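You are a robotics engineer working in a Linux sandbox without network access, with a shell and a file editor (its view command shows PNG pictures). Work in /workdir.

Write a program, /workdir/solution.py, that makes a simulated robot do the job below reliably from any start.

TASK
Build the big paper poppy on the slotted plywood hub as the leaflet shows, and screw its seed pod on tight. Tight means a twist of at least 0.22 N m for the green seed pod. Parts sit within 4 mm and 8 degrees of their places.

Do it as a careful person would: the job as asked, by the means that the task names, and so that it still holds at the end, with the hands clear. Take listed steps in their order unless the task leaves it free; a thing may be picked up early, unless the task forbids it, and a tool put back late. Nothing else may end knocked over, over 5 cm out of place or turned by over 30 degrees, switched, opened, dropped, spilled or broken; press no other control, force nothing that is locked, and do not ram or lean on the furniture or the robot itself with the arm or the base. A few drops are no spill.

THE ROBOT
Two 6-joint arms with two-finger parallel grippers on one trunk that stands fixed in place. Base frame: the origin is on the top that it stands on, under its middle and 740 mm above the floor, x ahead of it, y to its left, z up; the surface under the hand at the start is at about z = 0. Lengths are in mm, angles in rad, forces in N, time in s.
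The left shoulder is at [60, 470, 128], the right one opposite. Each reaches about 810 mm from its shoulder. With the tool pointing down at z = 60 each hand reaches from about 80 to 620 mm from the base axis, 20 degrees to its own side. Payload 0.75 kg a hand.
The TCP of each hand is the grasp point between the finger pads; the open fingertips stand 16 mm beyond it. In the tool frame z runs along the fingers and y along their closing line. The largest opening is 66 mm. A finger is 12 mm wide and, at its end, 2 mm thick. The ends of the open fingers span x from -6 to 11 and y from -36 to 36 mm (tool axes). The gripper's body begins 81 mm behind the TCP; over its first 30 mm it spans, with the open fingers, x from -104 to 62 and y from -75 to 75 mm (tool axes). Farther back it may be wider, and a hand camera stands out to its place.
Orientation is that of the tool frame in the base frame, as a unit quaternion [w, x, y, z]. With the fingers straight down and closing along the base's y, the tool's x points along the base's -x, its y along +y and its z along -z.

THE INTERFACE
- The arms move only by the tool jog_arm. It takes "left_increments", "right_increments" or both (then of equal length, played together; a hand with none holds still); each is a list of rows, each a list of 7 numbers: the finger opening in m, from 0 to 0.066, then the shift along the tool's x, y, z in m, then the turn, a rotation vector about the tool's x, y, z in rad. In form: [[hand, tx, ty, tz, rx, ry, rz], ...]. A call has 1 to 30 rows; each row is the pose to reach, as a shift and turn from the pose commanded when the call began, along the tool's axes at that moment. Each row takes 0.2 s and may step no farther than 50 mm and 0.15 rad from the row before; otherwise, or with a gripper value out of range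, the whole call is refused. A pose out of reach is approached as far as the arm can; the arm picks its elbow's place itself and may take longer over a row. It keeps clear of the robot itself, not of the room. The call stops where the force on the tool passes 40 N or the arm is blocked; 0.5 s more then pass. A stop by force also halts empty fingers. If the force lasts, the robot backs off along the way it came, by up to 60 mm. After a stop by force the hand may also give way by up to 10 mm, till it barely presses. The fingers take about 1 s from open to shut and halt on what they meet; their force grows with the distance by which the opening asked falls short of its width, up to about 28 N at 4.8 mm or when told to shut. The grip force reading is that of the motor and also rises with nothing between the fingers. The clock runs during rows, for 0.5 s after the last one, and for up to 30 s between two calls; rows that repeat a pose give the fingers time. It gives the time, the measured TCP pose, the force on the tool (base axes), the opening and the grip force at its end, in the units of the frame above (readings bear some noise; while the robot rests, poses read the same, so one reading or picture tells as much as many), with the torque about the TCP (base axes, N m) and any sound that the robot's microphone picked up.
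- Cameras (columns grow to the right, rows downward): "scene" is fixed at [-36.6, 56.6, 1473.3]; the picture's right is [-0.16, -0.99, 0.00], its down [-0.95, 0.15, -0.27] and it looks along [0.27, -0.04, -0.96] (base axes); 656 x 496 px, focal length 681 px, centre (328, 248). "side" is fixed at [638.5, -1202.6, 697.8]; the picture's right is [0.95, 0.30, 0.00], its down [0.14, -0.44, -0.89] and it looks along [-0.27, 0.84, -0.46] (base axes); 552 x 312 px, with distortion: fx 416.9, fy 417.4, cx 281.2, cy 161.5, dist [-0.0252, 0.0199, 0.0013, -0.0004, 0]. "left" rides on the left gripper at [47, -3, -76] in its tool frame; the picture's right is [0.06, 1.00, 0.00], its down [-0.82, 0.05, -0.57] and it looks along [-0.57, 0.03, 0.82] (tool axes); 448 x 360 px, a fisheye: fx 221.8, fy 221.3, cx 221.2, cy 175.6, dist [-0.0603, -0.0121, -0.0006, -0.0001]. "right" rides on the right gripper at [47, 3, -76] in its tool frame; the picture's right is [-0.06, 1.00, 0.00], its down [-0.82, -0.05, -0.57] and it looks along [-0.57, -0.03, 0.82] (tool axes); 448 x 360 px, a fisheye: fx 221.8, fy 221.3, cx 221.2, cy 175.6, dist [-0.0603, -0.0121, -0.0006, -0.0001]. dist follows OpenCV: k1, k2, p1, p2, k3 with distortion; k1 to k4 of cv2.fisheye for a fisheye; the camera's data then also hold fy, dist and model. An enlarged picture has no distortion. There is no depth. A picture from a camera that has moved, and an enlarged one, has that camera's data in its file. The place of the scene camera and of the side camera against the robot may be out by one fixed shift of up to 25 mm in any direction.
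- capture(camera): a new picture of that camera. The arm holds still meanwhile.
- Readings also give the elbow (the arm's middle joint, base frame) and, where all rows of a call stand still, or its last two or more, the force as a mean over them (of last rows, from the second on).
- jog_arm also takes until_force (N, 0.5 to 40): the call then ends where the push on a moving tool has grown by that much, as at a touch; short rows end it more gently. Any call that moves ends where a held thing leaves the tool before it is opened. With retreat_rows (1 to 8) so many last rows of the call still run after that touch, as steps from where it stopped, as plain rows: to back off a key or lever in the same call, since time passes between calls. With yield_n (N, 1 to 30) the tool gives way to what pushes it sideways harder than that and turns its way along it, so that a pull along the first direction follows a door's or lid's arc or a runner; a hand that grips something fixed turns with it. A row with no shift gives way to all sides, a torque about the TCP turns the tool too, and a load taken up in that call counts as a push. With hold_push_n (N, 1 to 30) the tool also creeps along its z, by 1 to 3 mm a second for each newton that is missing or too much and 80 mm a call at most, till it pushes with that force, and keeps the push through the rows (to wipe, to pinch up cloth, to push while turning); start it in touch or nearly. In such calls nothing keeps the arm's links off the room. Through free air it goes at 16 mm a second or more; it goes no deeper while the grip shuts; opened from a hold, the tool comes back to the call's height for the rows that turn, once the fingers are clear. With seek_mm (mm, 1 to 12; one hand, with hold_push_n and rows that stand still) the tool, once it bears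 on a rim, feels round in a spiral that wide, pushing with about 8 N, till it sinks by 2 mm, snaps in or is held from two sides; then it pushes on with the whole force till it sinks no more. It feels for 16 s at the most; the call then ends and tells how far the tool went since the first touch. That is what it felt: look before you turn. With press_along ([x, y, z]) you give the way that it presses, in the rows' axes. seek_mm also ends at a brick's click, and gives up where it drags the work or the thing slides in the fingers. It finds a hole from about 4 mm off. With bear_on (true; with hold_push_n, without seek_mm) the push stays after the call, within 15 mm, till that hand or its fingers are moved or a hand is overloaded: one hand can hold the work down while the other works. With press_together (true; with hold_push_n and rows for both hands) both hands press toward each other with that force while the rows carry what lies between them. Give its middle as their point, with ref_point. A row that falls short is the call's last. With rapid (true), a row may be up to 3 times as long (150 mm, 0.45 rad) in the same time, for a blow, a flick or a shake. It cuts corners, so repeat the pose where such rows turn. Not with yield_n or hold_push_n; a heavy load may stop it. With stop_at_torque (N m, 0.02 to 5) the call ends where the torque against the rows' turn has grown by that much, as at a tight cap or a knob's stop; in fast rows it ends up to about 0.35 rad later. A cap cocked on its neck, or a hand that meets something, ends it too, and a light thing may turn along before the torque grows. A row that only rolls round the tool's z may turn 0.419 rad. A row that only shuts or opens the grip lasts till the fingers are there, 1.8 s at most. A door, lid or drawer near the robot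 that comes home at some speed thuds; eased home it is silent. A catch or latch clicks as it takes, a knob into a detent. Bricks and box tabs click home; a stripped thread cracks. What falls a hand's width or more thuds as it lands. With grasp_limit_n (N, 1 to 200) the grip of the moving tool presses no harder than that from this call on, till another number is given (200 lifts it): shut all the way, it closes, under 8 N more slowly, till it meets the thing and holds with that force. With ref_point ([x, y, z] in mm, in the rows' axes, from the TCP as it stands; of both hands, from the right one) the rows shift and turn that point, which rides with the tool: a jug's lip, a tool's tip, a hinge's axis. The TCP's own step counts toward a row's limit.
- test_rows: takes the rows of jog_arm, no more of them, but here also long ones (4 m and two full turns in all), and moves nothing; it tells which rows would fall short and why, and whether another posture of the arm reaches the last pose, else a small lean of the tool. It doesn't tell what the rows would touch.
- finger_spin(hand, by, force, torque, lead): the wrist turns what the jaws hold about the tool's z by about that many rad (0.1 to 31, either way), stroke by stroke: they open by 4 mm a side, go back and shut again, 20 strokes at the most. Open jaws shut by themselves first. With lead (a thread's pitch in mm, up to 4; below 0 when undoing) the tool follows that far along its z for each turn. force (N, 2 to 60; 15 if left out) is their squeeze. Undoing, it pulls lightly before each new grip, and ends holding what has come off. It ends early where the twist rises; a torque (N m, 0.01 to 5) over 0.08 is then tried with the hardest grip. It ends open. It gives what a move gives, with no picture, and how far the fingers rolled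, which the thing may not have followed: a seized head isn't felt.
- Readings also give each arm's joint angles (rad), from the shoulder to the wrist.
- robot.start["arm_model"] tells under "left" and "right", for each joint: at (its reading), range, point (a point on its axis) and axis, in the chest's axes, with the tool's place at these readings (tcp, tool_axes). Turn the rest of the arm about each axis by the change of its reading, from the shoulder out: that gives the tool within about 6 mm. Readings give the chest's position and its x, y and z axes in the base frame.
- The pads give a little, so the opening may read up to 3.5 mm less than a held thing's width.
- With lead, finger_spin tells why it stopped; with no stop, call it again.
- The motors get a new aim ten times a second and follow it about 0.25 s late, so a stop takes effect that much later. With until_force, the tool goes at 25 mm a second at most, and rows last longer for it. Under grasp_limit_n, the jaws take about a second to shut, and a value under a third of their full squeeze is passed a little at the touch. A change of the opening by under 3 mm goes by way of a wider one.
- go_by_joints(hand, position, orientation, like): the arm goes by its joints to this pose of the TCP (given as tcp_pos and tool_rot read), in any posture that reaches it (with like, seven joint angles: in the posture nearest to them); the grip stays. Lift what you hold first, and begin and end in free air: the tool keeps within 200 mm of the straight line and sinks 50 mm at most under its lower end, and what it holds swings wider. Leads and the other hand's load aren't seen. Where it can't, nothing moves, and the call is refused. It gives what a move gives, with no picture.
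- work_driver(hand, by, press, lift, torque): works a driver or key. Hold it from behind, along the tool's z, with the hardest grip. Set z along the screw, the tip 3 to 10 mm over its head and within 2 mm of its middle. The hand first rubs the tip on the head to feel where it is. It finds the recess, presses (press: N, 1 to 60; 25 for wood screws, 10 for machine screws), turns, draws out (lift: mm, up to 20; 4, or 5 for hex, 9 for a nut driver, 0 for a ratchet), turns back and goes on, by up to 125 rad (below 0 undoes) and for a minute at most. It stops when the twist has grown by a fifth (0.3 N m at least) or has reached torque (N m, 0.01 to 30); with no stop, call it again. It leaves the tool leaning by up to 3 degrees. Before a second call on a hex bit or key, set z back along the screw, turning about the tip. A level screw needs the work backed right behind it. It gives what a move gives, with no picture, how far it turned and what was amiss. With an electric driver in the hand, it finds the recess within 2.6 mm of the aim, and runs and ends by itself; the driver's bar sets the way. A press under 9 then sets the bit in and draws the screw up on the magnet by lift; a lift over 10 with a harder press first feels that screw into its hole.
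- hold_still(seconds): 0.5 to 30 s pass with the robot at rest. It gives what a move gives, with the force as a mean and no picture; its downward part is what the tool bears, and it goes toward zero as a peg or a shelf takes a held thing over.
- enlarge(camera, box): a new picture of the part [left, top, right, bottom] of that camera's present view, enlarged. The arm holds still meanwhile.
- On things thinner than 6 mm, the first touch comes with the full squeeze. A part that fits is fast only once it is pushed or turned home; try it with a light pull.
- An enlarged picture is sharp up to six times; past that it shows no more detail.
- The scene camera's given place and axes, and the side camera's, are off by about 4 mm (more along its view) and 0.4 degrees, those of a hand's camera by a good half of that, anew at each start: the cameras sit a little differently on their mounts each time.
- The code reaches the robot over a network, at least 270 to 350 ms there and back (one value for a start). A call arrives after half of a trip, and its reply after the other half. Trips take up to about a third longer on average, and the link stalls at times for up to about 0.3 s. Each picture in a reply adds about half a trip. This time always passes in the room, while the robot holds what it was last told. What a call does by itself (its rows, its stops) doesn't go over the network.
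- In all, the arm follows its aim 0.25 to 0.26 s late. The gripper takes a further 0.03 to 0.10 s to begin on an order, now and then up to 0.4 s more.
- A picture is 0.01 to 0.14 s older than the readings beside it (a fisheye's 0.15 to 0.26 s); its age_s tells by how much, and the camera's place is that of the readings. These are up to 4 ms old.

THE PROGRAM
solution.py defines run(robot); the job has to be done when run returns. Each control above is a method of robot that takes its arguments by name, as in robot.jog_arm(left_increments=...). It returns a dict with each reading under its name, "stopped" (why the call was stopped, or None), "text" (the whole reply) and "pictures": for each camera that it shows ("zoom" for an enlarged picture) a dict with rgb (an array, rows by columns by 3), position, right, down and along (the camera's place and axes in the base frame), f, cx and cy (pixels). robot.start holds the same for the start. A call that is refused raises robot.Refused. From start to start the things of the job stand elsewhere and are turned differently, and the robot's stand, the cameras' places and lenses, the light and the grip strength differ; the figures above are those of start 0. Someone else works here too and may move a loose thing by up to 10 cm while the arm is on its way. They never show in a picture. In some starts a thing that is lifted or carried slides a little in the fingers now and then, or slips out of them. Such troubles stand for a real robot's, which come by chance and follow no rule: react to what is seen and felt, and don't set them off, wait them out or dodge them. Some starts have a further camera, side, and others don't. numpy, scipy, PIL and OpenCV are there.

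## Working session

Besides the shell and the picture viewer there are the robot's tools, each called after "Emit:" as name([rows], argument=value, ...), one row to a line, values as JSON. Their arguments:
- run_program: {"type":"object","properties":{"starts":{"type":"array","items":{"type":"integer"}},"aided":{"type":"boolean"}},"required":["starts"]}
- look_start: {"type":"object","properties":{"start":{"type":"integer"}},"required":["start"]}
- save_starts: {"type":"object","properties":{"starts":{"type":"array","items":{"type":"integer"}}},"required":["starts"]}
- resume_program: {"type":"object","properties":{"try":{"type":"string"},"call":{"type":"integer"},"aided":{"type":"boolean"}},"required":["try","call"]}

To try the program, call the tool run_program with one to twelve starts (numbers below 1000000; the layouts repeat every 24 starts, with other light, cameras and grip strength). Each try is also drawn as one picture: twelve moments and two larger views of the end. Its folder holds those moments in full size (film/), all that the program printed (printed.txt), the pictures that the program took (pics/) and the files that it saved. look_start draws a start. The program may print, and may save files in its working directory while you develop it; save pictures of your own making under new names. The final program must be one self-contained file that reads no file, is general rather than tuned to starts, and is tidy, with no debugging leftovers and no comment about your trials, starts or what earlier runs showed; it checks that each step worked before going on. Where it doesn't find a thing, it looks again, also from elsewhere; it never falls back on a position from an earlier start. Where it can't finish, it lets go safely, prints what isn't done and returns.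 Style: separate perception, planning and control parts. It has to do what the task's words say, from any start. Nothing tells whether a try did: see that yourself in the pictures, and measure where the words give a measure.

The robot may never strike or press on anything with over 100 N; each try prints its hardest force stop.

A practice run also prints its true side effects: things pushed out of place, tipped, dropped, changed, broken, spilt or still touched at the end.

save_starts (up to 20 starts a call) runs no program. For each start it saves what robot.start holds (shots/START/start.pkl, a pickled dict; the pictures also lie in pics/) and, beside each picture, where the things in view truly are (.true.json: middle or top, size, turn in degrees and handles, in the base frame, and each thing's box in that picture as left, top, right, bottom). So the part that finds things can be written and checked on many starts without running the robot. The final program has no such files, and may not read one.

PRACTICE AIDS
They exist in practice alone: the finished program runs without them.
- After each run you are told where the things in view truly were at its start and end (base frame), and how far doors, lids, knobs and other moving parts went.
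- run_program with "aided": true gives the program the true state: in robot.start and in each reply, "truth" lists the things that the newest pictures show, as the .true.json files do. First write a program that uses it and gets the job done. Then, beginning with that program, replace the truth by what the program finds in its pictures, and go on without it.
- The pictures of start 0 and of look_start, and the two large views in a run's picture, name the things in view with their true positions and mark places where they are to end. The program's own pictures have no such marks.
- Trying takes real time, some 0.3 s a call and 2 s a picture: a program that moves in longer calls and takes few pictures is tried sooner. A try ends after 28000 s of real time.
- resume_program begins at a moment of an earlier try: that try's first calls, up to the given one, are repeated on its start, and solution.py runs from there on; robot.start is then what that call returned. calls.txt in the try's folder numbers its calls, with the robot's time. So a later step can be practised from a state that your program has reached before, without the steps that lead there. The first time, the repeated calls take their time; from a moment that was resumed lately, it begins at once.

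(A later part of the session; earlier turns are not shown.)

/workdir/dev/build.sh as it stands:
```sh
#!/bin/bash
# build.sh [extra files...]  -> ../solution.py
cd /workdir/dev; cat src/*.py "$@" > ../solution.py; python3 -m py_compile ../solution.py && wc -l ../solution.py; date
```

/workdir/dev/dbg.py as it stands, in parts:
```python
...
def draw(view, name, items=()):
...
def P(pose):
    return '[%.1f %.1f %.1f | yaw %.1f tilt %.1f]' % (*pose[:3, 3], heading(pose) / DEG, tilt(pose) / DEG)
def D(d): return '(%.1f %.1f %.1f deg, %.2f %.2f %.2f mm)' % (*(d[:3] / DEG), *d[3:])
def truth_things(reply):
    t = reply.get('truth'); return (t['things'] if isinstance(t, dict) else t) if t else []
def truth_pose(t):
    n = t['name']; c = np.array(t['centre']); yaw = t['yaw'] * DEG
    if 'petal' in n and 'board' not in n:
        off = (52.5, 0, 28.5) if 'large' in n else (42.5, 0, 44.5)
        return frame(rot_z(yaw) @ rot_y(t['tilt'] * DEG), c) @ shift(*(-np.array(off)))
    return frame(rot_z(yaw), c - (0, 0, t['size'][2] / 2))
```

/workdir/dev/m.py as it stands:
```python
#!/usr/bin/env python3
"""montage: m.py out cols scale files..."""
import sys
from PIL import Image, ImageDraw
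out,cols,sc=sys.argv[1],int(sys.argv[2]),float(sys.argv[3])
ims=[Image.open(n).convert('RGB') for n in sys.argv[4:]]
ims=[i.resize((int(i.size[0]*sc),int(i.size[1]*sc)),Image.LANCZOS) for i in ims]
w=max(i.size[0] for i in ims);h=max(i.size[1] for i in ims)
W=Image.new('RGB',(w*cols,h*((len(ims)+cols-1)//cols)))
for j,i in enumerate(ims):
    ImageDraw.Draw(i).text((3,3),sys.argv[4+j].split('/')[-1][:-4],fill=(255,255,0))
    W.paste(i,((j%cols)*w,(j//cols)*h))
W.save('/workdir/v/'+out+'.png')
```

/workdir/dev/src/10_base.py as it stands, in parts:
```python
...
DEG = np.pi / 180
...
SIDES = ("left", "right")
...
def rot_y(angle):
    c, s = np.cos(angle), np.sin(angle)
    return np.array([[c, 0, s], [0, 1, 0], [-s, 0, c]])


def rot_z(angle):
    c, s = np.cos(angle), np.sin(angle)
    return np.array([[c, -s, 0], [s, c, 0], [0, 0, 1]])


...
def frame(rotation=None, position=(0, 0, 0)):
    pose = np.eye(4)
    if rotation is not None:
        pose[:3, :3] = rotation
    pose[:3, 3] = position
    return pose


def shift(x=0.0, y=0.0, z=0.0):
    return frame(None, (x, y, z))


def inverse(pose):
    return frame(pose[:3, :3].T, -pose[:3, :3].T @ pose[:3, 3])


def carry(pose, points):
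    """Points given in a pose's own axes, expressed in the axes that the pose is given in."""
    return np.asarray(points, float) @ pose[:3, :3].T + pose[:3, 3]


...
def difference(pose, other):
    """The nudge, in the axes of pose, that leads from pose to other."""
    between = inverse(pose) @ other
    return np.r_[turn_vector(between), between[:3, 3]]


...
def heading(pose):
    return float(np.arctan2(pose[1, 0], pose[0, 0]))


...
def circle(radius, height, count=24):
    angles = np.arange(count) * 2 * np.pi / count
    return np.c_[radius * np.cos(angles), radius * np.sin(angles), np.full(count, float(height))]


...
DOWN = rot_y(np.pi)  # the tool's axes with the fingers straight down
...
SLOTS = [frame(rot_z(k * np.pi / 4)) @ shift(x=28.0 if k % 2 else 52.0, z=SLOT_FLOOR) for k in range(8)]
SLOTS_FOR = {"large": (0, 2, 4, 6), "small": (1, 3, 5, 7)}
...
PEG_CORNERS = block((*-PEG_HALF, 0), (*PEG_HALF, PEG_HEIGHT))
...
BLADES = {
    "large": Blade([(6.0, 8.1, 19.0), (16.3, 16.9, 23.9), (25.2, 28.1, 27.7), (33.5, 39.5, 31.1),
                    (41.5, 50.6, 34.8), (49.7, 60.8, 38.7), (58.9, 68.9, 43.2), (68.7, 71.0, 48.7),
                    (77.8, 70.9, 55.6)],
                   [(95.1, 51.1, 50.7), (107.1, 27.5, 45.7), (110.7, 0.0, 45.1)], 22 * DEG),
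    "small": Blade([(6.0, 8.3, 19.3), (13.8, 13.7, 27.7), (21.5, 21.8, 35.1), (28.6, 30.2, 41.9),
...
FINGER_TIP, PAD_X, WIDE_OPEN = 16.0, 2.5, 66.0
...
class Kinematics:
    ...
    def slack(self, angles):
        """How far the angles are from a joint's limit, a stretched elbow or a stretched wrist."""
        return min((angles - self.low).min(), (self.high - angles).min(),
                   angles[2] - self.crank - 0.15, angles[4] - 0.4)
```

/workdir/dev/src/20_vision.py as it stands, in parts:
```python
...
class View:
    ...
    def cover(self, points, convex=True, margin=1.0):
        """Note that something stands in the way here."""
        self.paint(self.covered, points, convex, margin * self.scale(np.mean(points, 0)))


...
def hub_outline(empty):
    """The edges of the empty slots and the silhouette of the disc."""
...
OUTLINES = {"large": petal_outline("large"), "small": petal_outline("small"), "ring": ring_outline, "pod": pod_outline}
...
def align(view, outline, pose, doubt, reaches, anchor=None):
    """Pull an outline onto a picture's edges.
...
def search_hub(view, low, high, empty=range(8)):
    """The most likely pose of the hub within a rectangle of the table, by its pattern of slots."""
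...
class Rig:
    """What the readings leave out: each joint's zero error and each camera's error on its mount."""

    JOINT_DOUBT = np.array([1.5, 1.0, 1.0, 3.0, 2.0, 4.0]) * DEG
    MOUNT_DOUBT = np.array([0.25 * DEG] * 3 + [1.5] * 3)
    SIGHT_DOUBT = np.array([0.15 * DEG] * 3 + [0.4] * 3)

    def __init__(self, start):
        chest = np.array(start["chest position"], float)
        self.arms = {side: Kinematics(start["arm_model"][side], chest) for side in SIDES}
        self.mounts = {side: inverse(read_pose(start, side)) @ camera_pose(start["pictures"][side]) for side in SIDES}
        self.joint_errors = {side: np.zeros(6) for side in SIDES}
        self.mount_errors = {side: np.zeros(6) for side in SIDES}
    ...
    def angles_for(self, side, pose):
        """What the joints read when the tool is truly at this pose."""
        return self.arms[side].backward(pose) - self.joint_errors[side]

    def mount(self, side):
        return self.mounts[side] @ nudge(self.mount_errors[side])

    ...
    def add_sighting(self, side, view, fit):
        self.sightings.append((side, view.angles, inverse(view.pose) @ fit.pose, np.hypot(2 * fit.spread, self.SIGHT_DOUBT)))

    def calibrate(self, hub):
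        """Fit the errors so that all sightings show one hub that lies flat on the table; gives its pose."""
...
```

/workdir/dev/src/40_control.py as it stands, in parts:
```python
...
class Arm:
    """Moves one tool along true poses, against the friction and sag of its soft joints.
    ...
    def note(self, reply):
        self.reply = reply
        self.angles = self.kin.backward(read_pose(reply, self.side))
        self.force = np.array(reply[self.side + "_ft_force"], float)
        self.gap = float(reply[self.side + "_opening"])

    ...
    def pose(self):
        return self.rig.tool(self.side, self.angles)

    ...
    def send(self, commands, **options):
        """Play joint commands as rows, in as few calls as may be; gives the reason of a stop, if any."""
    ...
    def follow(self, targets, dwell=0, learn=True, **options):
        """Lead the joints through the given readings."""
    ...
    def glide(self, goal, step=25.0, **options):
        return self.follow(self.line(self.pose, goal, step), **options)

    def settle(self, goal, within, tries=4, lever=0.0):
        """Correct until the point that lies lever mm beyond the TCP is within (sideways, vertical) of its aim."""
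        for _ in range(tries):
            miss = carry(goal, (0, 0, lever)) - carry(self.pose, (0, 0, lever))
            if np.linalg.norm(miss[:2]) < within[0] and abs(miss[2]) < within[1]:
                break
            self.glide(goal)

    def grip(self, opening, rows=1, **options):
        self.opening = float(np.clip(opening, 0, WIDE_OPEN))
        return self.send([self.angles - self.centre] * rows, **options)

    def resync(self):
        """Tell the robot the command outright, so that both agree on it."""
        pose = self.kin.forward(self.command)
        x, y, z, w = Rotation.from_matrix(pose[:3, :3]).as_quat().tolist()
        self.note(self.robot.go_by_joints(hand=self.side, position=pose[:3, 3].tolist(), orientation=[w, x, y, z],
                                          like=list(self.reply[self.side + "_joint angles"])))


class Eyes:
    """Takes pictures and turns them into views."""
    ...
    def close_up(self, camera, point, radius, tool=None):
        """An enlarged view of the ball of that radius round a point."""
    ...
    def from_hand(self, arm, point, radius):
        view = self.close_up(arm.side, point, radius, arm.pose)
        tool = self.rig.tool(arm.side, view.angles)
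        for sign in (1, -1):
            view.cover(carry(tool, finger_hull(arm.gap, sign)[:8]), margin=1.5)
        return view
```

```bash
cd /workdir/dev
sed -i 's/MOUNT_DOUBT = np.array(\[0.25 \* DEG\] \* 3 + \[1.5\] \* 3)/MOUNT_DOUBT = np.array([0.25 * DEG] * 3 + [2.2, 2.2, 5.0])/' src/20_vision.py
cat > xlib.py <<'EOF'
def go(arm,G): 
    a=arm.rig.angles_for(arm.side,G); assert arm.kin.slack(a)>0,(a,arm.kin.slack(a)); return arm.follow([a])
def look_pose(rig,s,target,spin,lean,dist):
    kin=rig.arms[s];d=target[:2]-kin.shoulder[:2];psi=np.arctan2(d[1],d[0]);best=None
    for l in np.arange(-0.9,0.5,0.05):
      for back in range(0,200,20):
        R=rot_z(psi)@rot_y(l)@rot_z(spin)@DOWN;G=frame(R,target-R@[0,0,dist]-back*np.array([np.cos(psi),np.sin(psi),0]))
        a=rig.angles_for(s,G)
        if kin.slack(a)<0.08: continue
        c=abs(l-lean)+back/200
        if best is None or c<best[0]: best=(c,G)
    return best[1]
def peg_grasp(lean,z=25.):
    return shift(z=z)@frame(rot_y(-lean)@DOWN)@shift(-PAD_X,0,-12)
def calib(rig,a,eyes,hub,views=((1.3,-.3,150),(-1.3,-.15,110),(0,-.45,130))):
    for k,(spin,lean,dist) in enumerate(views):
        go(a,look_pose(rig,a.side,hub[:3,3]+(0,0,20),spin,lean,dist));v=eyes.from_hand(a,hub[:3,3]+(0,0,20),95)
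        g=search_hub(v,hub[:2,3]-30,hub[:2,3]+30);g=g@frame(rot_z(round((heading(hub)-heading(g))/(np.pi/2))*np.pi/2))
        f=align(v,hub_outline(range(8)),g,[.1,.1,.1,10,10,15],(4,3,2,1,.5,.5));rig.add_sighting(a.side,v,f)
    return rig.calibrate(hub)
def save_state(name,rig,arms,**kw):
    st=dict(rig={k:v for k,v in rig.__dict__.items() if k!='arms'},arms={s:{k:v for k,v in a.__dict__.items() if k not in('robot','rig','kin')} for s,a in arms.items()},kw=kw,start=_START[0])
    for s in st['arms']: st['arms'][s]['reply']={k:v for k,v in st['arms'][s]['reply'].items() if k!='pictures'}
    pickle.dump(st,open(name+'.pkl','wb'))
class Proxy:
    def __init__(s,r,start): s._r=r;s.start=start
    def __getattr__(s,n): return getattr(s._r,n)
def load_state(robot,path):
    st=pickle.load(open(path,'rb'));robot=Proxy(robot,st['start']);_START[0]=st['start'];rig=Rig(robot.start);rig.__dict__.update(st['rig']);arms={s:Arm(robot,rig,s) for s in SIDES}
    for s in SIDES: arms[s].__dict__.update(st['arms'][s])
    return robot,rig,arms,Eyes(robot,rig),st['kw']
_START=[None]
def run(robot):
    _START[0]=robot.start
    try: main(robot)
    except Exception:
        import traceback;print(traceback.format_exc()[-900:])
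EOF
cat > e5.py <<'EOF'
def main(robot):
    rig=Rig(robot.start);arms={s:Arm(robot,rig,s) for s in SIDES};eyes=Eyes(robot,rig)
    th=truth_things(robot.start);hub=truth_pose(th[0])
    s='left' if hub[1,3]>0 else 'right';o='right' if s=='left' else 'left';a=arms[s];kind='large' if s=='left' else 'small'
    for x in SIDES: arms[x].resync()
    go(arms[o],frame(DOWN,[250,560*(1 if o=='left' else -1),230]))
    hub=calib(rig,a,eyes,hub,((0,-.55,120),(1.3,-.3,150),(-1.3,-.15,110),(2.5,-.2,110)));print('hub',P(hub),D(rig.mount_errors[s]))
    go(a,frame(DOWN,[200,0,110]));fz=[]
    for op in (66,44,24,8):
        a.grip(op,rows=4);v=eyes.close_up(s,carry(a.pose,(2,0,5)),55,a.pose);fz.append((a.gap,v.rgb.astype('u1'),v.focal,v.centre,inverse(a.pose)@v.pose))
    pickle.dump(fz,open('fz.pkl','wb'));a.grip(40)
    t=[t for t in th if kind in t['name'] and 'board' not in t['name'] and t['tilt']==5][0];pet=truth_pose(t);print('truth',P(pet))
    g=peg_grasp(12*DEG)
    go(a,shift(z=40)@pet@g@shift(z=-70))
    for back in (70,35):
        a.glide(pet@g@shift(z=-back));v=eyes.from_hand(a,carry(pet,(35,0,30)),80)
        f=align(v,OUTLINES[kind],pet,[.1,.1,.1,8,8,3],(6,4,3,2,1,.5,.5));print('petal',P(f.pose),round(f.share,2),f.count,D(f.spread));pet=f.pose
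        draw(v,f'pet{back}',[(OUTLINES[kind],pet,(255,0,255))])
    a.opening=30;a.glide(pet@g@shift(z=-20));a.settle(pet@g@shift(z=-20),(1.2,2));a.glide(pet@g,step=8);print('miss',D(difference(pet@g,a.pose)))
    a.settle(pet@g,(1.2,1.5));print('miss',D(difference(pet@g,a.pose)),a.force)
    a.grip(0);print('gap',a.gap,a.reply[s+'_gripper_force'],a.reply['clock'],a.force);held=inverse(a.pose)@pet
    print(a.glide(shift(z=45)@a.pose,step=8),a.gap,a.force)
    for nm,pt,r in (('h0',(30,0,30),75),('h1',(0,0,16),35)):
        v=eyes.from_hand(a,carry(a.pose@held,pt),r);f=align(v,OUTLINES[kind],a.pose@held,[.1,.1,.1,4,4,4],(3,2,1,.5,.5))
        print('held',D(difference(inverse(g),inverse(a.pose)@f.pose)),round(f.share,2),f.count,D(f.spread));draw(v,nm,[(OUTLINES[kind],f.pose,(255,0,255))]);held=inverse(a.pose)@f.pose
    a.glide(shift(z=60)@a.pose)
    k=max(SLOTS_FOR[kind],key=lambda k:a.kin.slack(rig.angles_for(s,hub@SLOTS[k]@inverse(held))));print('slot',k)
    go(a,shift(z=100)@hub@SLOTS[k]@inverse(held));a.glide(shift(z=16+12)@hub@SLOTS[k]@inverse(held))
    for it in range(3):
        v=eyes.from_hand(a,carry(hub,(0,0,20)),85);fp=align(v,OUTLINES[kind],a.pose@held,[.03,.03,.03,1,1,1],(1,.5,.5))
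        draw(v,f'pre{it}p',[(OUTLINES[kind],fp.pose,(255,0,255))])
        v.cover(carry(fp.pose,PEG_CORNERS));v.cover(carry(fp.pose,BLADES[kind].border),convex=False,margin=2);v.cover(carry(hub,np.r_[circle(12,20),circle(12,38)]));v.cover(carry(hub,np.r_[circle(4,38),circle(4,60)]))
        fh=align(v,hub_outline(range(8)),hub,[.02,.02,.05,4,4,2],(3,2,1,.5,.5));draw(v,f'pre{it}h',[(hub_outline(range(8)),fh.pose,(255,0,255))])
        hub=fh.pose;print('hub',P(hub),round(fh.share,2),fh.count,'peg',D(difference(a.pose@held,fp.pose)),'rel',D(difference(hub@SLOTS[k]@shift(z=16),fp.pose)))
        if it<2: a.glide(hub@SLOTS[k]@shift(z=16+5)@inverse(held))
    save_state('st',rig,arms,hub=hub,held=held,k=k,s=s,kind=kind)
    down=a.pose[:3,:3].T@(0,0,-1.)
    r=robot.jog_arm(**{s+'_increments':[[0,0,0,0,0,0,0]]*3},hold_push_n=10,seek_mm=4,press_along=down.tolist());a.note(r);print(r['text'][:500])
    print('rel',D(difference(hub@SLOTS[k],a.pose@held)),a.force)
    v=eyes.from_hand(a,carry(hub,(0,0,20)),85);draw(v,'post')
EOF
./build.sh dbg.py xlib.py e5.py
```

```text
855 ../solution.py
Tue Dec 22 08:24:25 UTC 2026
```

Emit:
run_program(starts=[1,2], aided=true)

```text
start 1: the program ran to its end; ended at 79 s after 45 calls; force stops 0; side effects: pp small2 is still touched; picture: runs/012_start1/film.png
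truly, at the start (base frame, mm): slotted plywood hub middle [301.0, -71.0, 30.0], turned -94.0 degrees; large red petal middle [236.0, 356.0, 14.0], turned -69.0 degrees; large red petal middle [470.0, 410.0, 8.0], turned 18.0 degrees; large red petal middle [285.0, 194.0, 36.0], turned 90.0 degrees; large red petal middle [481.0, 105.0, 20.0], turned 151.0 degrees; small orange petal middle [229.0, -281.0, 15.0], turned -43.0 degrees; small orange petal middle [507.0, -54.0, 9.0], turned 113.0 degrees; small orange petal middle [285.0, -414.0, 53.0], turned -90.0 degrees; small orange petal middle [460.0, -476.0, 9.0], turned 41.0 degrees; black stamen ring middle [101.0, -31.0, 6.0], turned 11.0 degrees; green seed pod middle [140.0, -152.0, 15.0], turned -105.0 degrees; large petal board middle [371.0, 213.0, 14.0], turned -90.0 degrees; small petal board middle [354.0, -304.0, 14.0], turned -90.0 degrees; leaflet middle [702.0, -70.0, 133.0], turned -91.0 degrees
truly, at the end (base frame, mm): slotted plywood hub middle [300.0, -75.0, 30.0], turned -95.0 degrees; large red petal middle [236.0, 356.0, 14.0], turned -69.0 degrees; large red petal middle [470.0, 410.0, 8.0], turned 18.0 degrees; large red petal middle [285.0, 194.0, 36.0], turned 90.0 degrees; large red petal middle [481.0, 105.0, 20.0], turned 151.0 degrees; small orange petal middle [229.0, -281.0, 15.0], turned -42.0 degrees; small orange petal middle [507.0, -54.0, 9.0], turned 113.0 degrees; small orange petal middle [346.0, -129.0, 49.0], turned -49.0 degrees; small orange petal middle [460.0, -476.0, 9.0], turned 41.0 degrees; black stamen ring middle [101.0, -31.0, 6.0], turned 11.0 degrees; green seed pod middle [140.0, -152.0, 15.0], turned -105.0 degrees; small petal board middle [354.0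, -304.0, 14.0], turned -90.0 degrees; large petal board middle [371.0, 213.0, 14.0], turned -90.0 degrees; leaflet middle [702.0, -70.0, 133.0], turned -91.0 degrees
hub [299.1 -71.5 0.0 | yaw -94.5 tilt 0.0] (-0.1 -0.0 -0.0 deg, -0.93 -0.12 2.42 mm)
truth [285.0 -367.8 12.4 | yaw -90.0 tilt 5.0]
petal [284.4 -370.2 8.9 | yaw -89.4 tilt 2.2] 0.76 64 (0.2 0.5 0.3 deg, 0.32 0.06 0.76 mm)
petal [283.5 -367.2 12.2 | yaw -90.3 tilt 5.3] 0.69 56 (0.3 0.6 0.4 deg, 0.41 0.16 0.54 mm)
miss (0.2 0.1 0.3 deg, -1.68 0.11 -1.40 mm)
miss (0.0 0.2 0.3 deg, -0.87 0.73 0.51 mm) [0.4 0.4 1.2]
gap 14.5 33.0 56.2 [0.8 0.2 0.4]
None 14.5 [-0.2 -0.7 -2.7]
held (0.1 -1.9 1.0 deg, 1.61 0.70 -0.76 mm) 0.69 37 (0.8 0.9 1.4 deg, 0.52 0.21 0.96 mm)
held (-0.4 -1.2 0.2 deg, 0.63 0.65 0.20 mm) 1.0 26 (0.3 2.0 0.6 deg, 0.36 0.08 0.49 mm)
slot 1
hub [299.7 -71.2 0.6 | yaw -94.5 tilt 0.2] 0.99 235 peg (0.3 0.6 0.1 deg, 0.56 0.38 -0.37 mm) rel (0.2 0.5 -0.4 deg, 3.46 -1.48 11.47 mm)
hub [299.7 -71.5 0.2 | yaw -94.5 tilt 0.2] 1.0 199 peg (-0.3 0.5 0.1 deg, 0.92 -0.09 -0.77 mm) rel (0.0 0.7 0.2 deg, -0.55 -0.67 3.73 mm)
hub [299.9 -71.4 0.6 | yaw -94.5 tilt 0.2] 1.0 203 peg (-0.6 0.4 -0.2 deg, 1.31 0.47 -0.08 mm) rel (-1.0 0.1 -0.3 deg, 1.60 -0.39 3.18 mm)
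clock: 78.3
left_tcp_pos: [247.5, 557.8, 226.0]
left_tool_rot: [-0.001, -0.001, 1.0, -0.002]
left_ft_force: [-1.4, 0.9, -0.3]
left_mean force: [0.38, 0.02, 0.09]
left_moment: [0.01, 0.0, 0.02]
left_opening: 66.1
left_gripper_force: 0.1
left_joint angles: [-0.44, -0.501, 0.0, 2.053, 0.002, 1.595, -0.438]
left_elbow: [-22.8, 428.5, 418.8]
right_tcp_pos: [318.7, -96.6, 40.7]
right_tool_rot: [0.093, 0.436, 0.895, -0.031]
right_ft_force: [-1.4, -1.9, 1.4]
right_mean force: [-0.72, -0.08, 8.33]
right_
rel (0.2 0.3 -0.1 deg, 1.56 -3.41 0.87 mm) [-1.4 -1.9  1.4]

start 2: the program ran to its end; ended at 88 s after 47 calls; force stops 1, the hardest at 40 N; side effects: pp hub is still touched; picture: runs/012_start2/film.png
truly, at the start (base frame, mm): slotted plywood hub middle [360.0, 73.0, 30.0], turned -99.0 degrees; large red petal middle [269.0, 499.0, 8.0], turned 179.0 degrees; large red petal middle [434.0, 496.0, 8.0], turned -96.0 degrees; large red petal middle [285.0, 294.0, 36.0], turned 90.0 degrees; large red petal middle [457.0, 294.0, 36.0], turned 90.0 degrees; small orange petal middle [123.0, 89.0, 9.0], turned -140.0 degrees; small orange petal middle [458.0, -148.0, 26.0], turned -173.0 degrees; small orange petal middle [339.0, -445.0, 9.0], turned -121.0 degrees; small orange petal middle [156.0, -270.0, 9.0], turned -126.0 degrees; black stamen ring middle [149.0, 320.0, 6.0], turned -33.0 degrees; green seed pod middle [502.0, -4.0, 15.0], turned -96.0 degrees; large petal board middle [371.0, 313.0, 14.0], turned -90.0 degrees; small petal board middle [407.0, -211.0, 14.0], turned -84.0 degrees; leaflet middle [683.0, 13.0, 133.0], turned -82.0 degrees
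truly, at the end (base frame, mm): slotted plywood hub middle [363.0, 70.0, 30.0], turned -99.0 degrees; large red petal middle [269.0, 499.0, 8.0], turned 179.0 degrees; large red petal middle [434.0, 496.0, 8.0], turned -96.0 degrees; large red petal middle [286.0, 294.0, 36.0], turned 90.0 degrees; large red petal middle [458.0, 294.0, 36.0], turned 90.0 degrees; small orange petal middle [123.0, 89.0, 9.0], turned -140.0 degrees; small orange petal middle [458.0, -148.0, 26.0], turned -173.0 degrees; small orange petal middle [339.0, -445.0, 9.0], turned -121.0 degrees; small orange petal middle [156.0, -270.0, 9.0], turned -126.0 degrees; black stamen ring middle [149.0, 320.0, 6.0], turned -33.0 degrees; green seed pod middle [502.0, -4.0, 15.0], turned -96.0 degrees; large petal board middle [372.0, 313.0, 14.0], turned -90.0 degrees; leaflet middle [683.0, 13.0, 133.0], turned -82.0 degrees; small petal board middle [407.0, -211.0, 14.0], turned -84.0 degrees
hub [353.1 73.2 0.0 | yaw -98.4 tilt 0.0] (-0.2 -0.0 0.0 deg, -3.81 -0.58 -9.62 mm)
truth [285.0 239.2 12.2 | yaw 90.0 tilt 5.0]
petal [287.1 238.5 13.1 | yaw 93.1 tilt 4.9] 0.53 42 (0.2 0.8 0.4 deg, 0.78 0.09 1.54 mm)
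petal [286.8 233.5 15.7 | yaw 97.4 tilt 4.4] 0.64 49 (0.2 0.6 0.5 deg, 0.56 0.10 1.16 mm)
miss (-0.1 0.8 -0.2 deg, 3.35 0.79 -7.40 mm)
miss (0.6 1.1 0.3 deg, 3.14 0.61 -7.39 mm) [-0.9 -2.9 19.6]
gap 0.3 22.5 55.7 [-3.9 -0.8 13.2]
None 0.3 [ 0.4  0.3 -1.7]
held (-0.7 -7.0 3.5 deg, 4.77 -6.48 -6.81 mm) 0.27 14 (0.8 1.9 5.2 deg, 1.73 0.56 3.39 mm)
held (-2.6 -7.2 2.7 deg, 2.44 -4.21 -8.16 mm) 0.27 11 (0.5 5.7 5.7 deg, 1.57 0.51 3.70 mm)
slot 4
hub [353.7 72.8 -0.2 | yaw -98.3 tilt 0.7] 0.95 266 peg (1.0 -0.4 -2.9 deg, -0.31 -1.11 -0.17 mm) rel (1.4 -0.4 -3.5 deg, 1.18 0.30 8.06 mm)
hub [353.4 72.8 -0.3 | yaw -98.5 tilt 0.5] 0.97 267 peg (2.6 0.2 -2.3 deg, -1.69 -1.04 -1.05 mm) rel (2.4 -0.0 -2.0 deg, -0.80 -1.50 3.91 mm)
hub [353.6 73.1 -0.2 | yaw -98.4 tilt 0.6] 0.96 258 peg (5.7 0.3 0.5 deg, -2.17 1.40 -0.86 mm) rel (5.9 0.8 1.0 deg, -2.40 -1.46 6.40 mm)
clock: 87.4
left_tcp_pos: [371.6, 111.8, 35.2]
left_tool_rot: [0.012, -0.631, 0.776, 0.004]
left_ft_force: [-0.2, -4.3, 9.5]
left_mean force: [-0.23, -0.02, 8.26]
left_moment: [-0.04, 0.13, 0.06]
left_opening: 0.3
left_gripper_force: 22.7
left_joint angles: [0.866, 0.527, 0.0, 1.464, -0.026, 1.157, 2.241]
left_elbow: [191.1, 315.3, 359.3]
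right_tcp_pos: [247.7, -558.4, 226.3]
right_tool_rot: [-0.003, 0.002, 1.0, 0.002]
right_ft_force: [0.1, -0.2, 1.1]
right_mean force: [0.23, -0.03, 0.08]
right_
rel (-0.9 1.9 -1.3 deg, -7.87 -9.95 -12.97 mm) [-0.2 -4.3  9.5]
```

```bash
cd /workdir; r=runs/012_start1; python3 dev/m.py a 3 0.6 $r/pet70.jpg $r/pet35.jpg $r/h0.jpg $r/h1.jpg $r/pre2h.jpg $r/post.jpg; r=runs/012_start2; python3 dev/m.py b 2 0.8 $r/pet70.jpg $r/pet35.jpg; tail -5 runs/012_start1/calls.txt | cut -c1-900
```

```text
41 66.7 s enlarge
42 68.1 s jog_arm
43 68.5 s enlarge
44 78.3 s jog_arm
45 78.7 s enlarge
```

View /workdir/v/a.png

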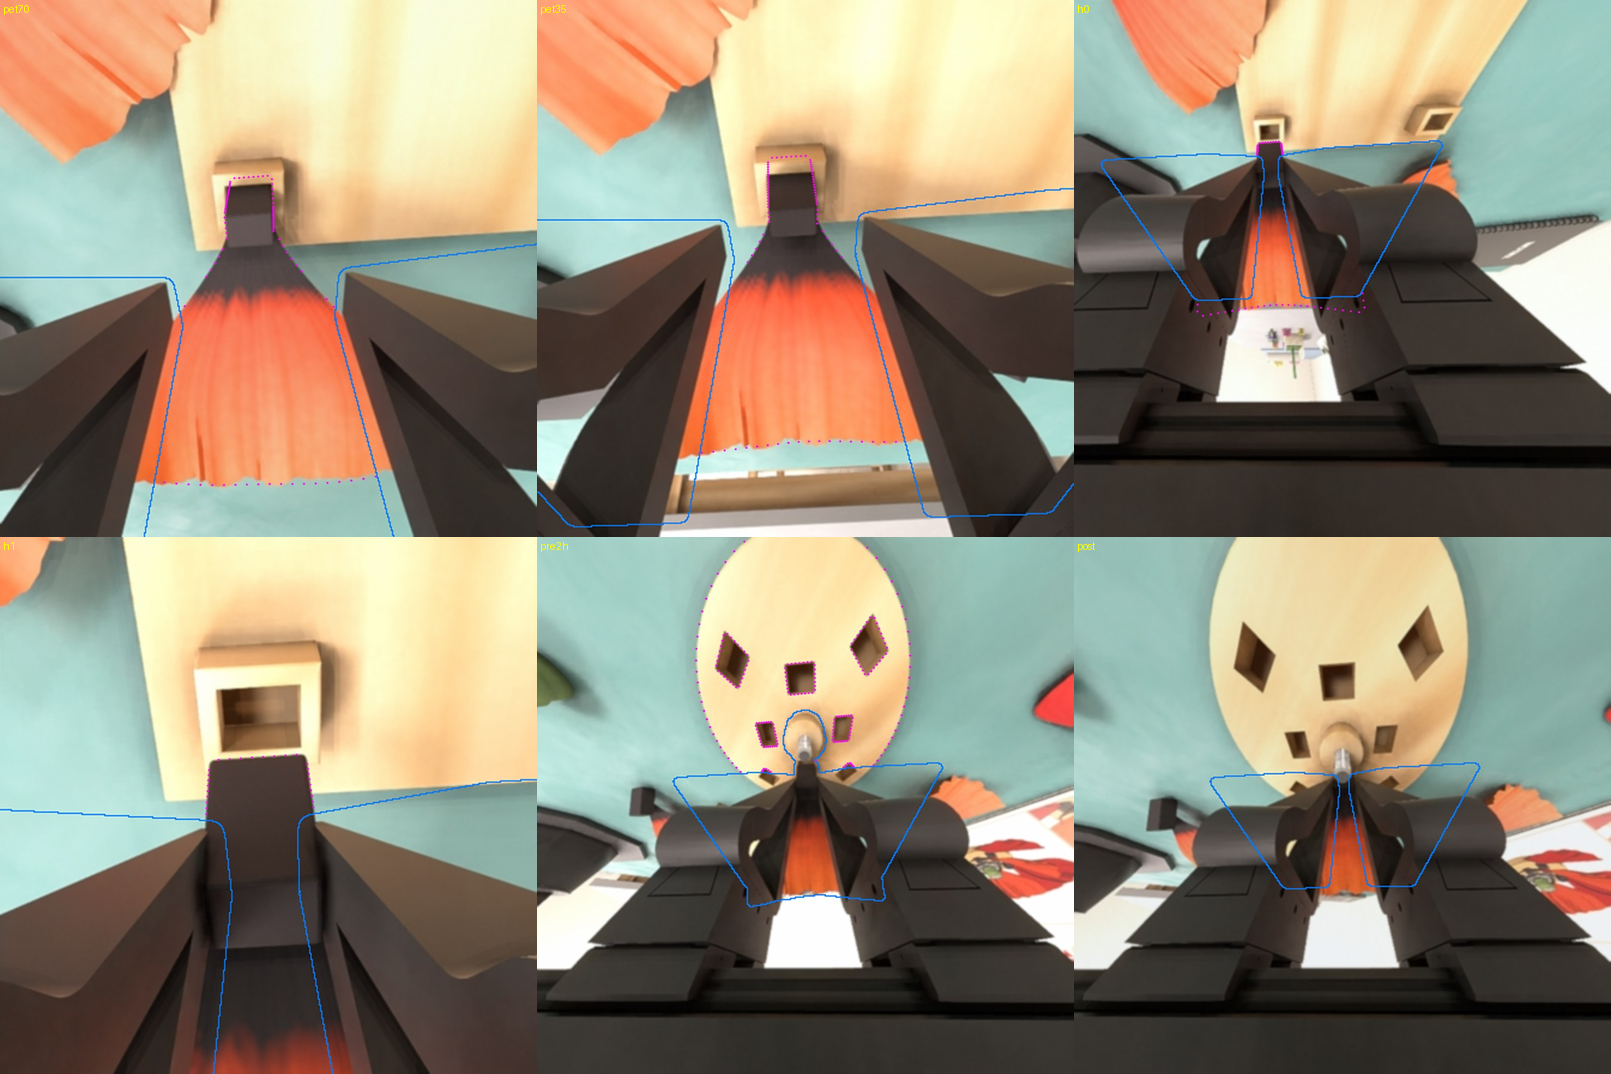

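View /workdir/v/b.png

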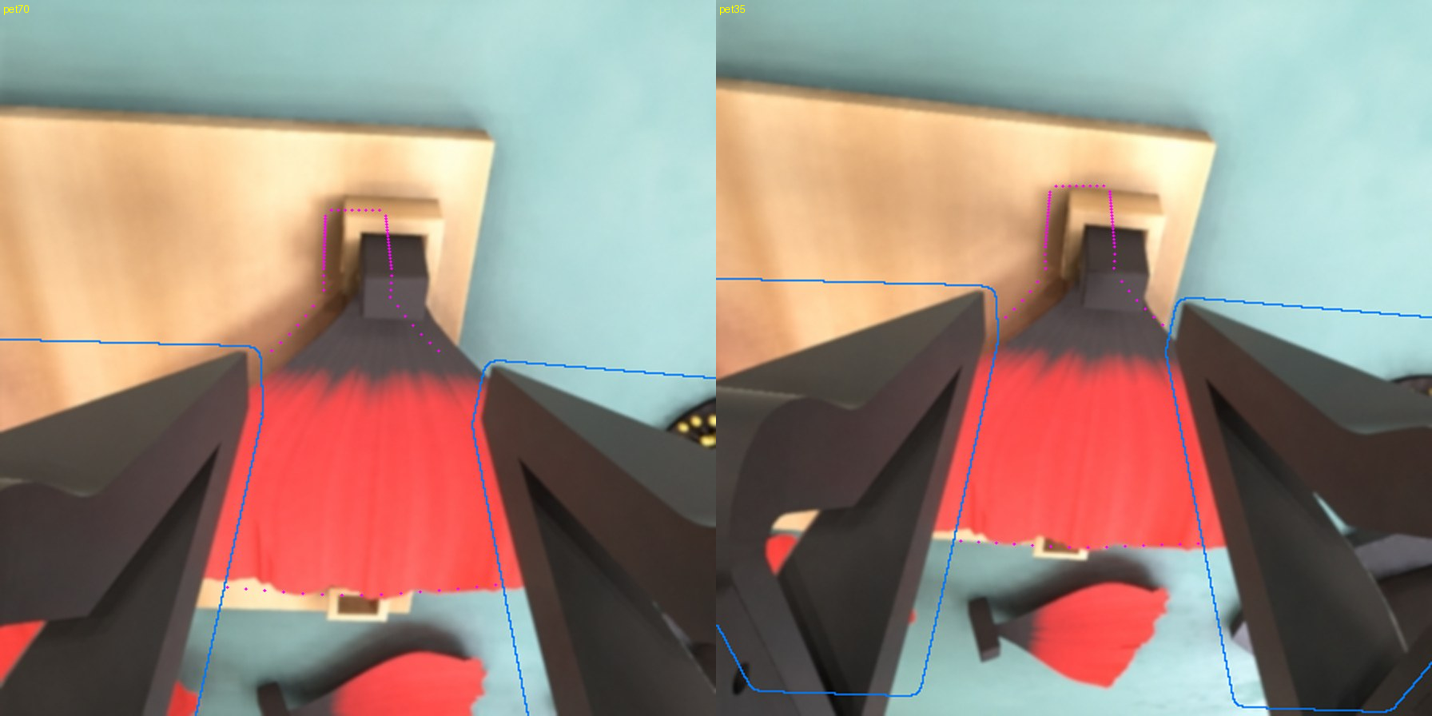

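```bash
cd /workdir/dev
cat > e6.py <<'EOF'
def main(robot):
    rig=Rig(robot.start);arms={s:Arm(robot,rig,s) for s in SIDES};rng=np.random.default_rng(0)
    for x in SIDES: arms[x].resync()
    go(arms['left'],frame(DOWN,[250,560,230]));a=arms['right'];go(a,frame(rot_z(.5)@DOWN,[270,-30,110]));c0=a.command.copy();log=[]
    def mv(cmds,tag):
        a.send(cmds);log.append((tag,np.array(cmds),a.angles.copy(),a.reply['clock'],a.force.copy()))
    # staircase per direction
    for sgn in (1,-1,1):
        for k in range(12): mv([a.command+sgn*np.array([1.5,3,2,1,1.2,1.5])/1000*(1 if sgn>0 and not log[30:] else 1.3)],'stair')
    for k in range(30): mv([c0+rng.uniform(-1,1,6)*np.array([8,22,12,6,7,8])/1000],'step')
    for k in range(30):
        g=c0+rng.uniform(-1,1,6)*np.array([8,22,12,6,7,8])/1000;mv([a.command+(g-a.command)*u for u in (.25,.5,.75,1)],'ramp')
        if k%3==0:
            for j in range(2): mv([a.command],'hold')
    pickle.dump(log,open('log.pkl','wb'))
EOF
./build.sh dbg.py xlib.py e6.py; cd ..; python3 - <<'EOF'
import pickle,numpy as np
from PIL import Image
ims=[]
for r in ('runs/012_start1','runs/012_start2'):
    for k,(gap,rgb,f,c,T) in enumerate(pickle.load(open(r+'/fz.pkl','rb'))):
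        print(gap,f,c);ims.append(rgb)
Image.fromarray(np.vstack([np.hstack(ims[:4]),np.hstack(ims[4:])])).save('v/a.png')
EOF
```

```text
830 ../solution.py
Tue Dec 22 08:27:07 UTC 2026
66.0 [206.2 206.2] [216.3 285.9]
44.0 [206.2 206.2] [216.3 285.9]
23.9 [206.2 206.2] [216.3 285.9]
7.9 [206.2 206.2] [216.3 285.9]
65.8 [275.7 275.7] [200.2 272.9]
44.0 [275.7 275.7] [200.2 272.9]
24.1 [275.7 275.7] [200.2 272.9]
8.0 [275.7 275.7] [200.2 272.9]
```

Emit:
run_program(starts=[4,5], aided=true)

```text
start 4: the program ran to its end; ended at 148 s after 120 calls; force stops 0; side effects: none; picture: runs/013_start4/film.png
truly, at the start (base frame, mm): slotted plywood hub middle [347.0, 2.0, 30.0], turned -90.0 degrees; large red petal middle [285.0, 305.0, 20.0], turned 57.0 degrees; large red petal middle [586.0, 476.0, 8.0], turned 143.0 degrees; large red petal middle [163.0, -14.0, 8.0], turned -36.0 degrees; large red petal middle [493.0, 217.0, 18.0], turned -167.0 degrees; small orange petal middle [446.0, -159.0, 12.0], turned -52.0 degrees; small orange petal middle [474.0, -35.0, 9.0], turned -180.0 degrees; small orange petal middle [294.0, -371.0, 11.0], turned 30.0 degrees; small orange petal middle [466.0, -433.0, 9.0], turned 144.0 degrees; black stamen ring middle [511.0, 69.0, 6.0], turned -162.0 degrees; green seed pod middle [221.0, -214.0, 15.0], turned -157.0 degrees; small petal board middle [354.0, -254.0, 14.0], turned -90.0 degrees; large petal board middle [408.0, 253.0, 14.0], turned -88.0 degrees; leaflet middle [704.0, -14.0, 133.0], turned -93.0 degrees
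truly, at the end (base frame, mm): slotted plywood hub middle [347.0, 2.0, 30.0], turned -90.0 degrees; large red petal middle [285.0, 305.0, 20.0], turned 57.0 degrees; large red petal middle [586.0, 476.0, 8.0], turned 143.0 degrees; large red petal middle [163.0, -14.0, 8.0], turned -36.0 degrees; large red petal middle [493.0, 217.0, 18.0], turned -167.0 degrees; small orange petal middle [446.0, -159.0, 12.0], turned -52.0 degrees; small orange petal middle [474.0, -35.0, 9.0], turned -180.0 degrees; small orange petal middle [294.0, -371.0, 11.0], turned 30.0 degrees; small orange petal middle [466.0, -433.0, 9.0], turned 144.0 degrees; black stamen ring middle [511.0, 69.0, 6.0], turned -162.0 degrees; green seed pod middle [221.0, -214.0, 15.0], turned -157.0 degrees; small petal board middle [354.0, -254.0, 14.0], turned -90.0 degrees; large petal board middle [408.0, 253.0, 14.0], turned -88.0 degrees; leaflet middle [704.0, -14.0, 133.0], turned -93.0 degrees

start 5: the program ran to its end; ended at 143 s after 120 calls; force stops 0; side effects: none; picture: runs/013_start5/film.png
truly, at the start (base frame, mm): slotted plywood hub middle [468.0, -26.0, 30.0], turned -11.0 degrees; large red petal middle [255.0, 377.0, 8.0], turned 108.0 degrees; large red petal middle [455.0, 413.0, 8.0], turned 55.0 degrees; large red petal middle [150.0, 183.0, 8.0], turned -139.0 degrees; large red petal middle [457.0, 194.0, 36.0], turned 90.0 degrees; small orange petal middle [96.0, -247.0, 9.0], turned -67.0 degrees; small orange petal middle [451.0, -210.0, 24.0], turned -109.0 degrees; small orange petal middle [272.0, -473.0, 9.0], turned 45.0 degrees; small orange petal middle [413.0, -510.0, 9.0], turned -82.0 degrees; black stamen ring middle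 [178.0, 11.0, 6.0], turned 108.0 degrees; green seed pod middle [295.0, 7.0, 15.0], turned -52.0 degrees; large petal board middle [371.0, 213.0, 14.0], turned -90.0 degrees; small petal board middle [367.0, -299.0, 14.0], turned -90.0 degrees; leaflet middle [683.0, 39.0, 133.0], turned -91.0 degrees
truly, at the end (base frame, mm): slotted plywood hub middle [468.0, -26.0, 30.0], turned -11.0 degrees; large red petal middle [255.0, 377.0, 8.0], turned 108.0 degrees; large red petal middle [455.0, 413.0, 8.0], turned 55.0 degrees; large red petal middle [150.0, 183.0, 8.0], turned -139.0 degrees; large red petal middle [457.0, 194.0, 36.0], turned 90.0 degrees; small orange petal middle [96.0, -247.0, 9.0], turned -67.0 degrees; small orange petal middle [451.0, -210.0, 24.0], turned -109.0 degrees; small orange petal middle [272.0, -473.0, 9.0], turned 45.0 degrees; small orange petal middle [413.0, -510.0, 9.0], turned -82.0 degrees; black stamen ring middle [178.0, 11.0, 6.0], turned 108.0 degrees; green seed pod middle [295.0, 7.0, 15.0], turned -52.0 degrees; large petal board middle [371.0, 213.0, 14.0], turned -90.0 degrees; small petal board middle [367.0, -299.0, 14.0], turned -90.0 degrees; leaflet middle [683.0, 39.0, 133.0], turned -91.0 degrees
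```

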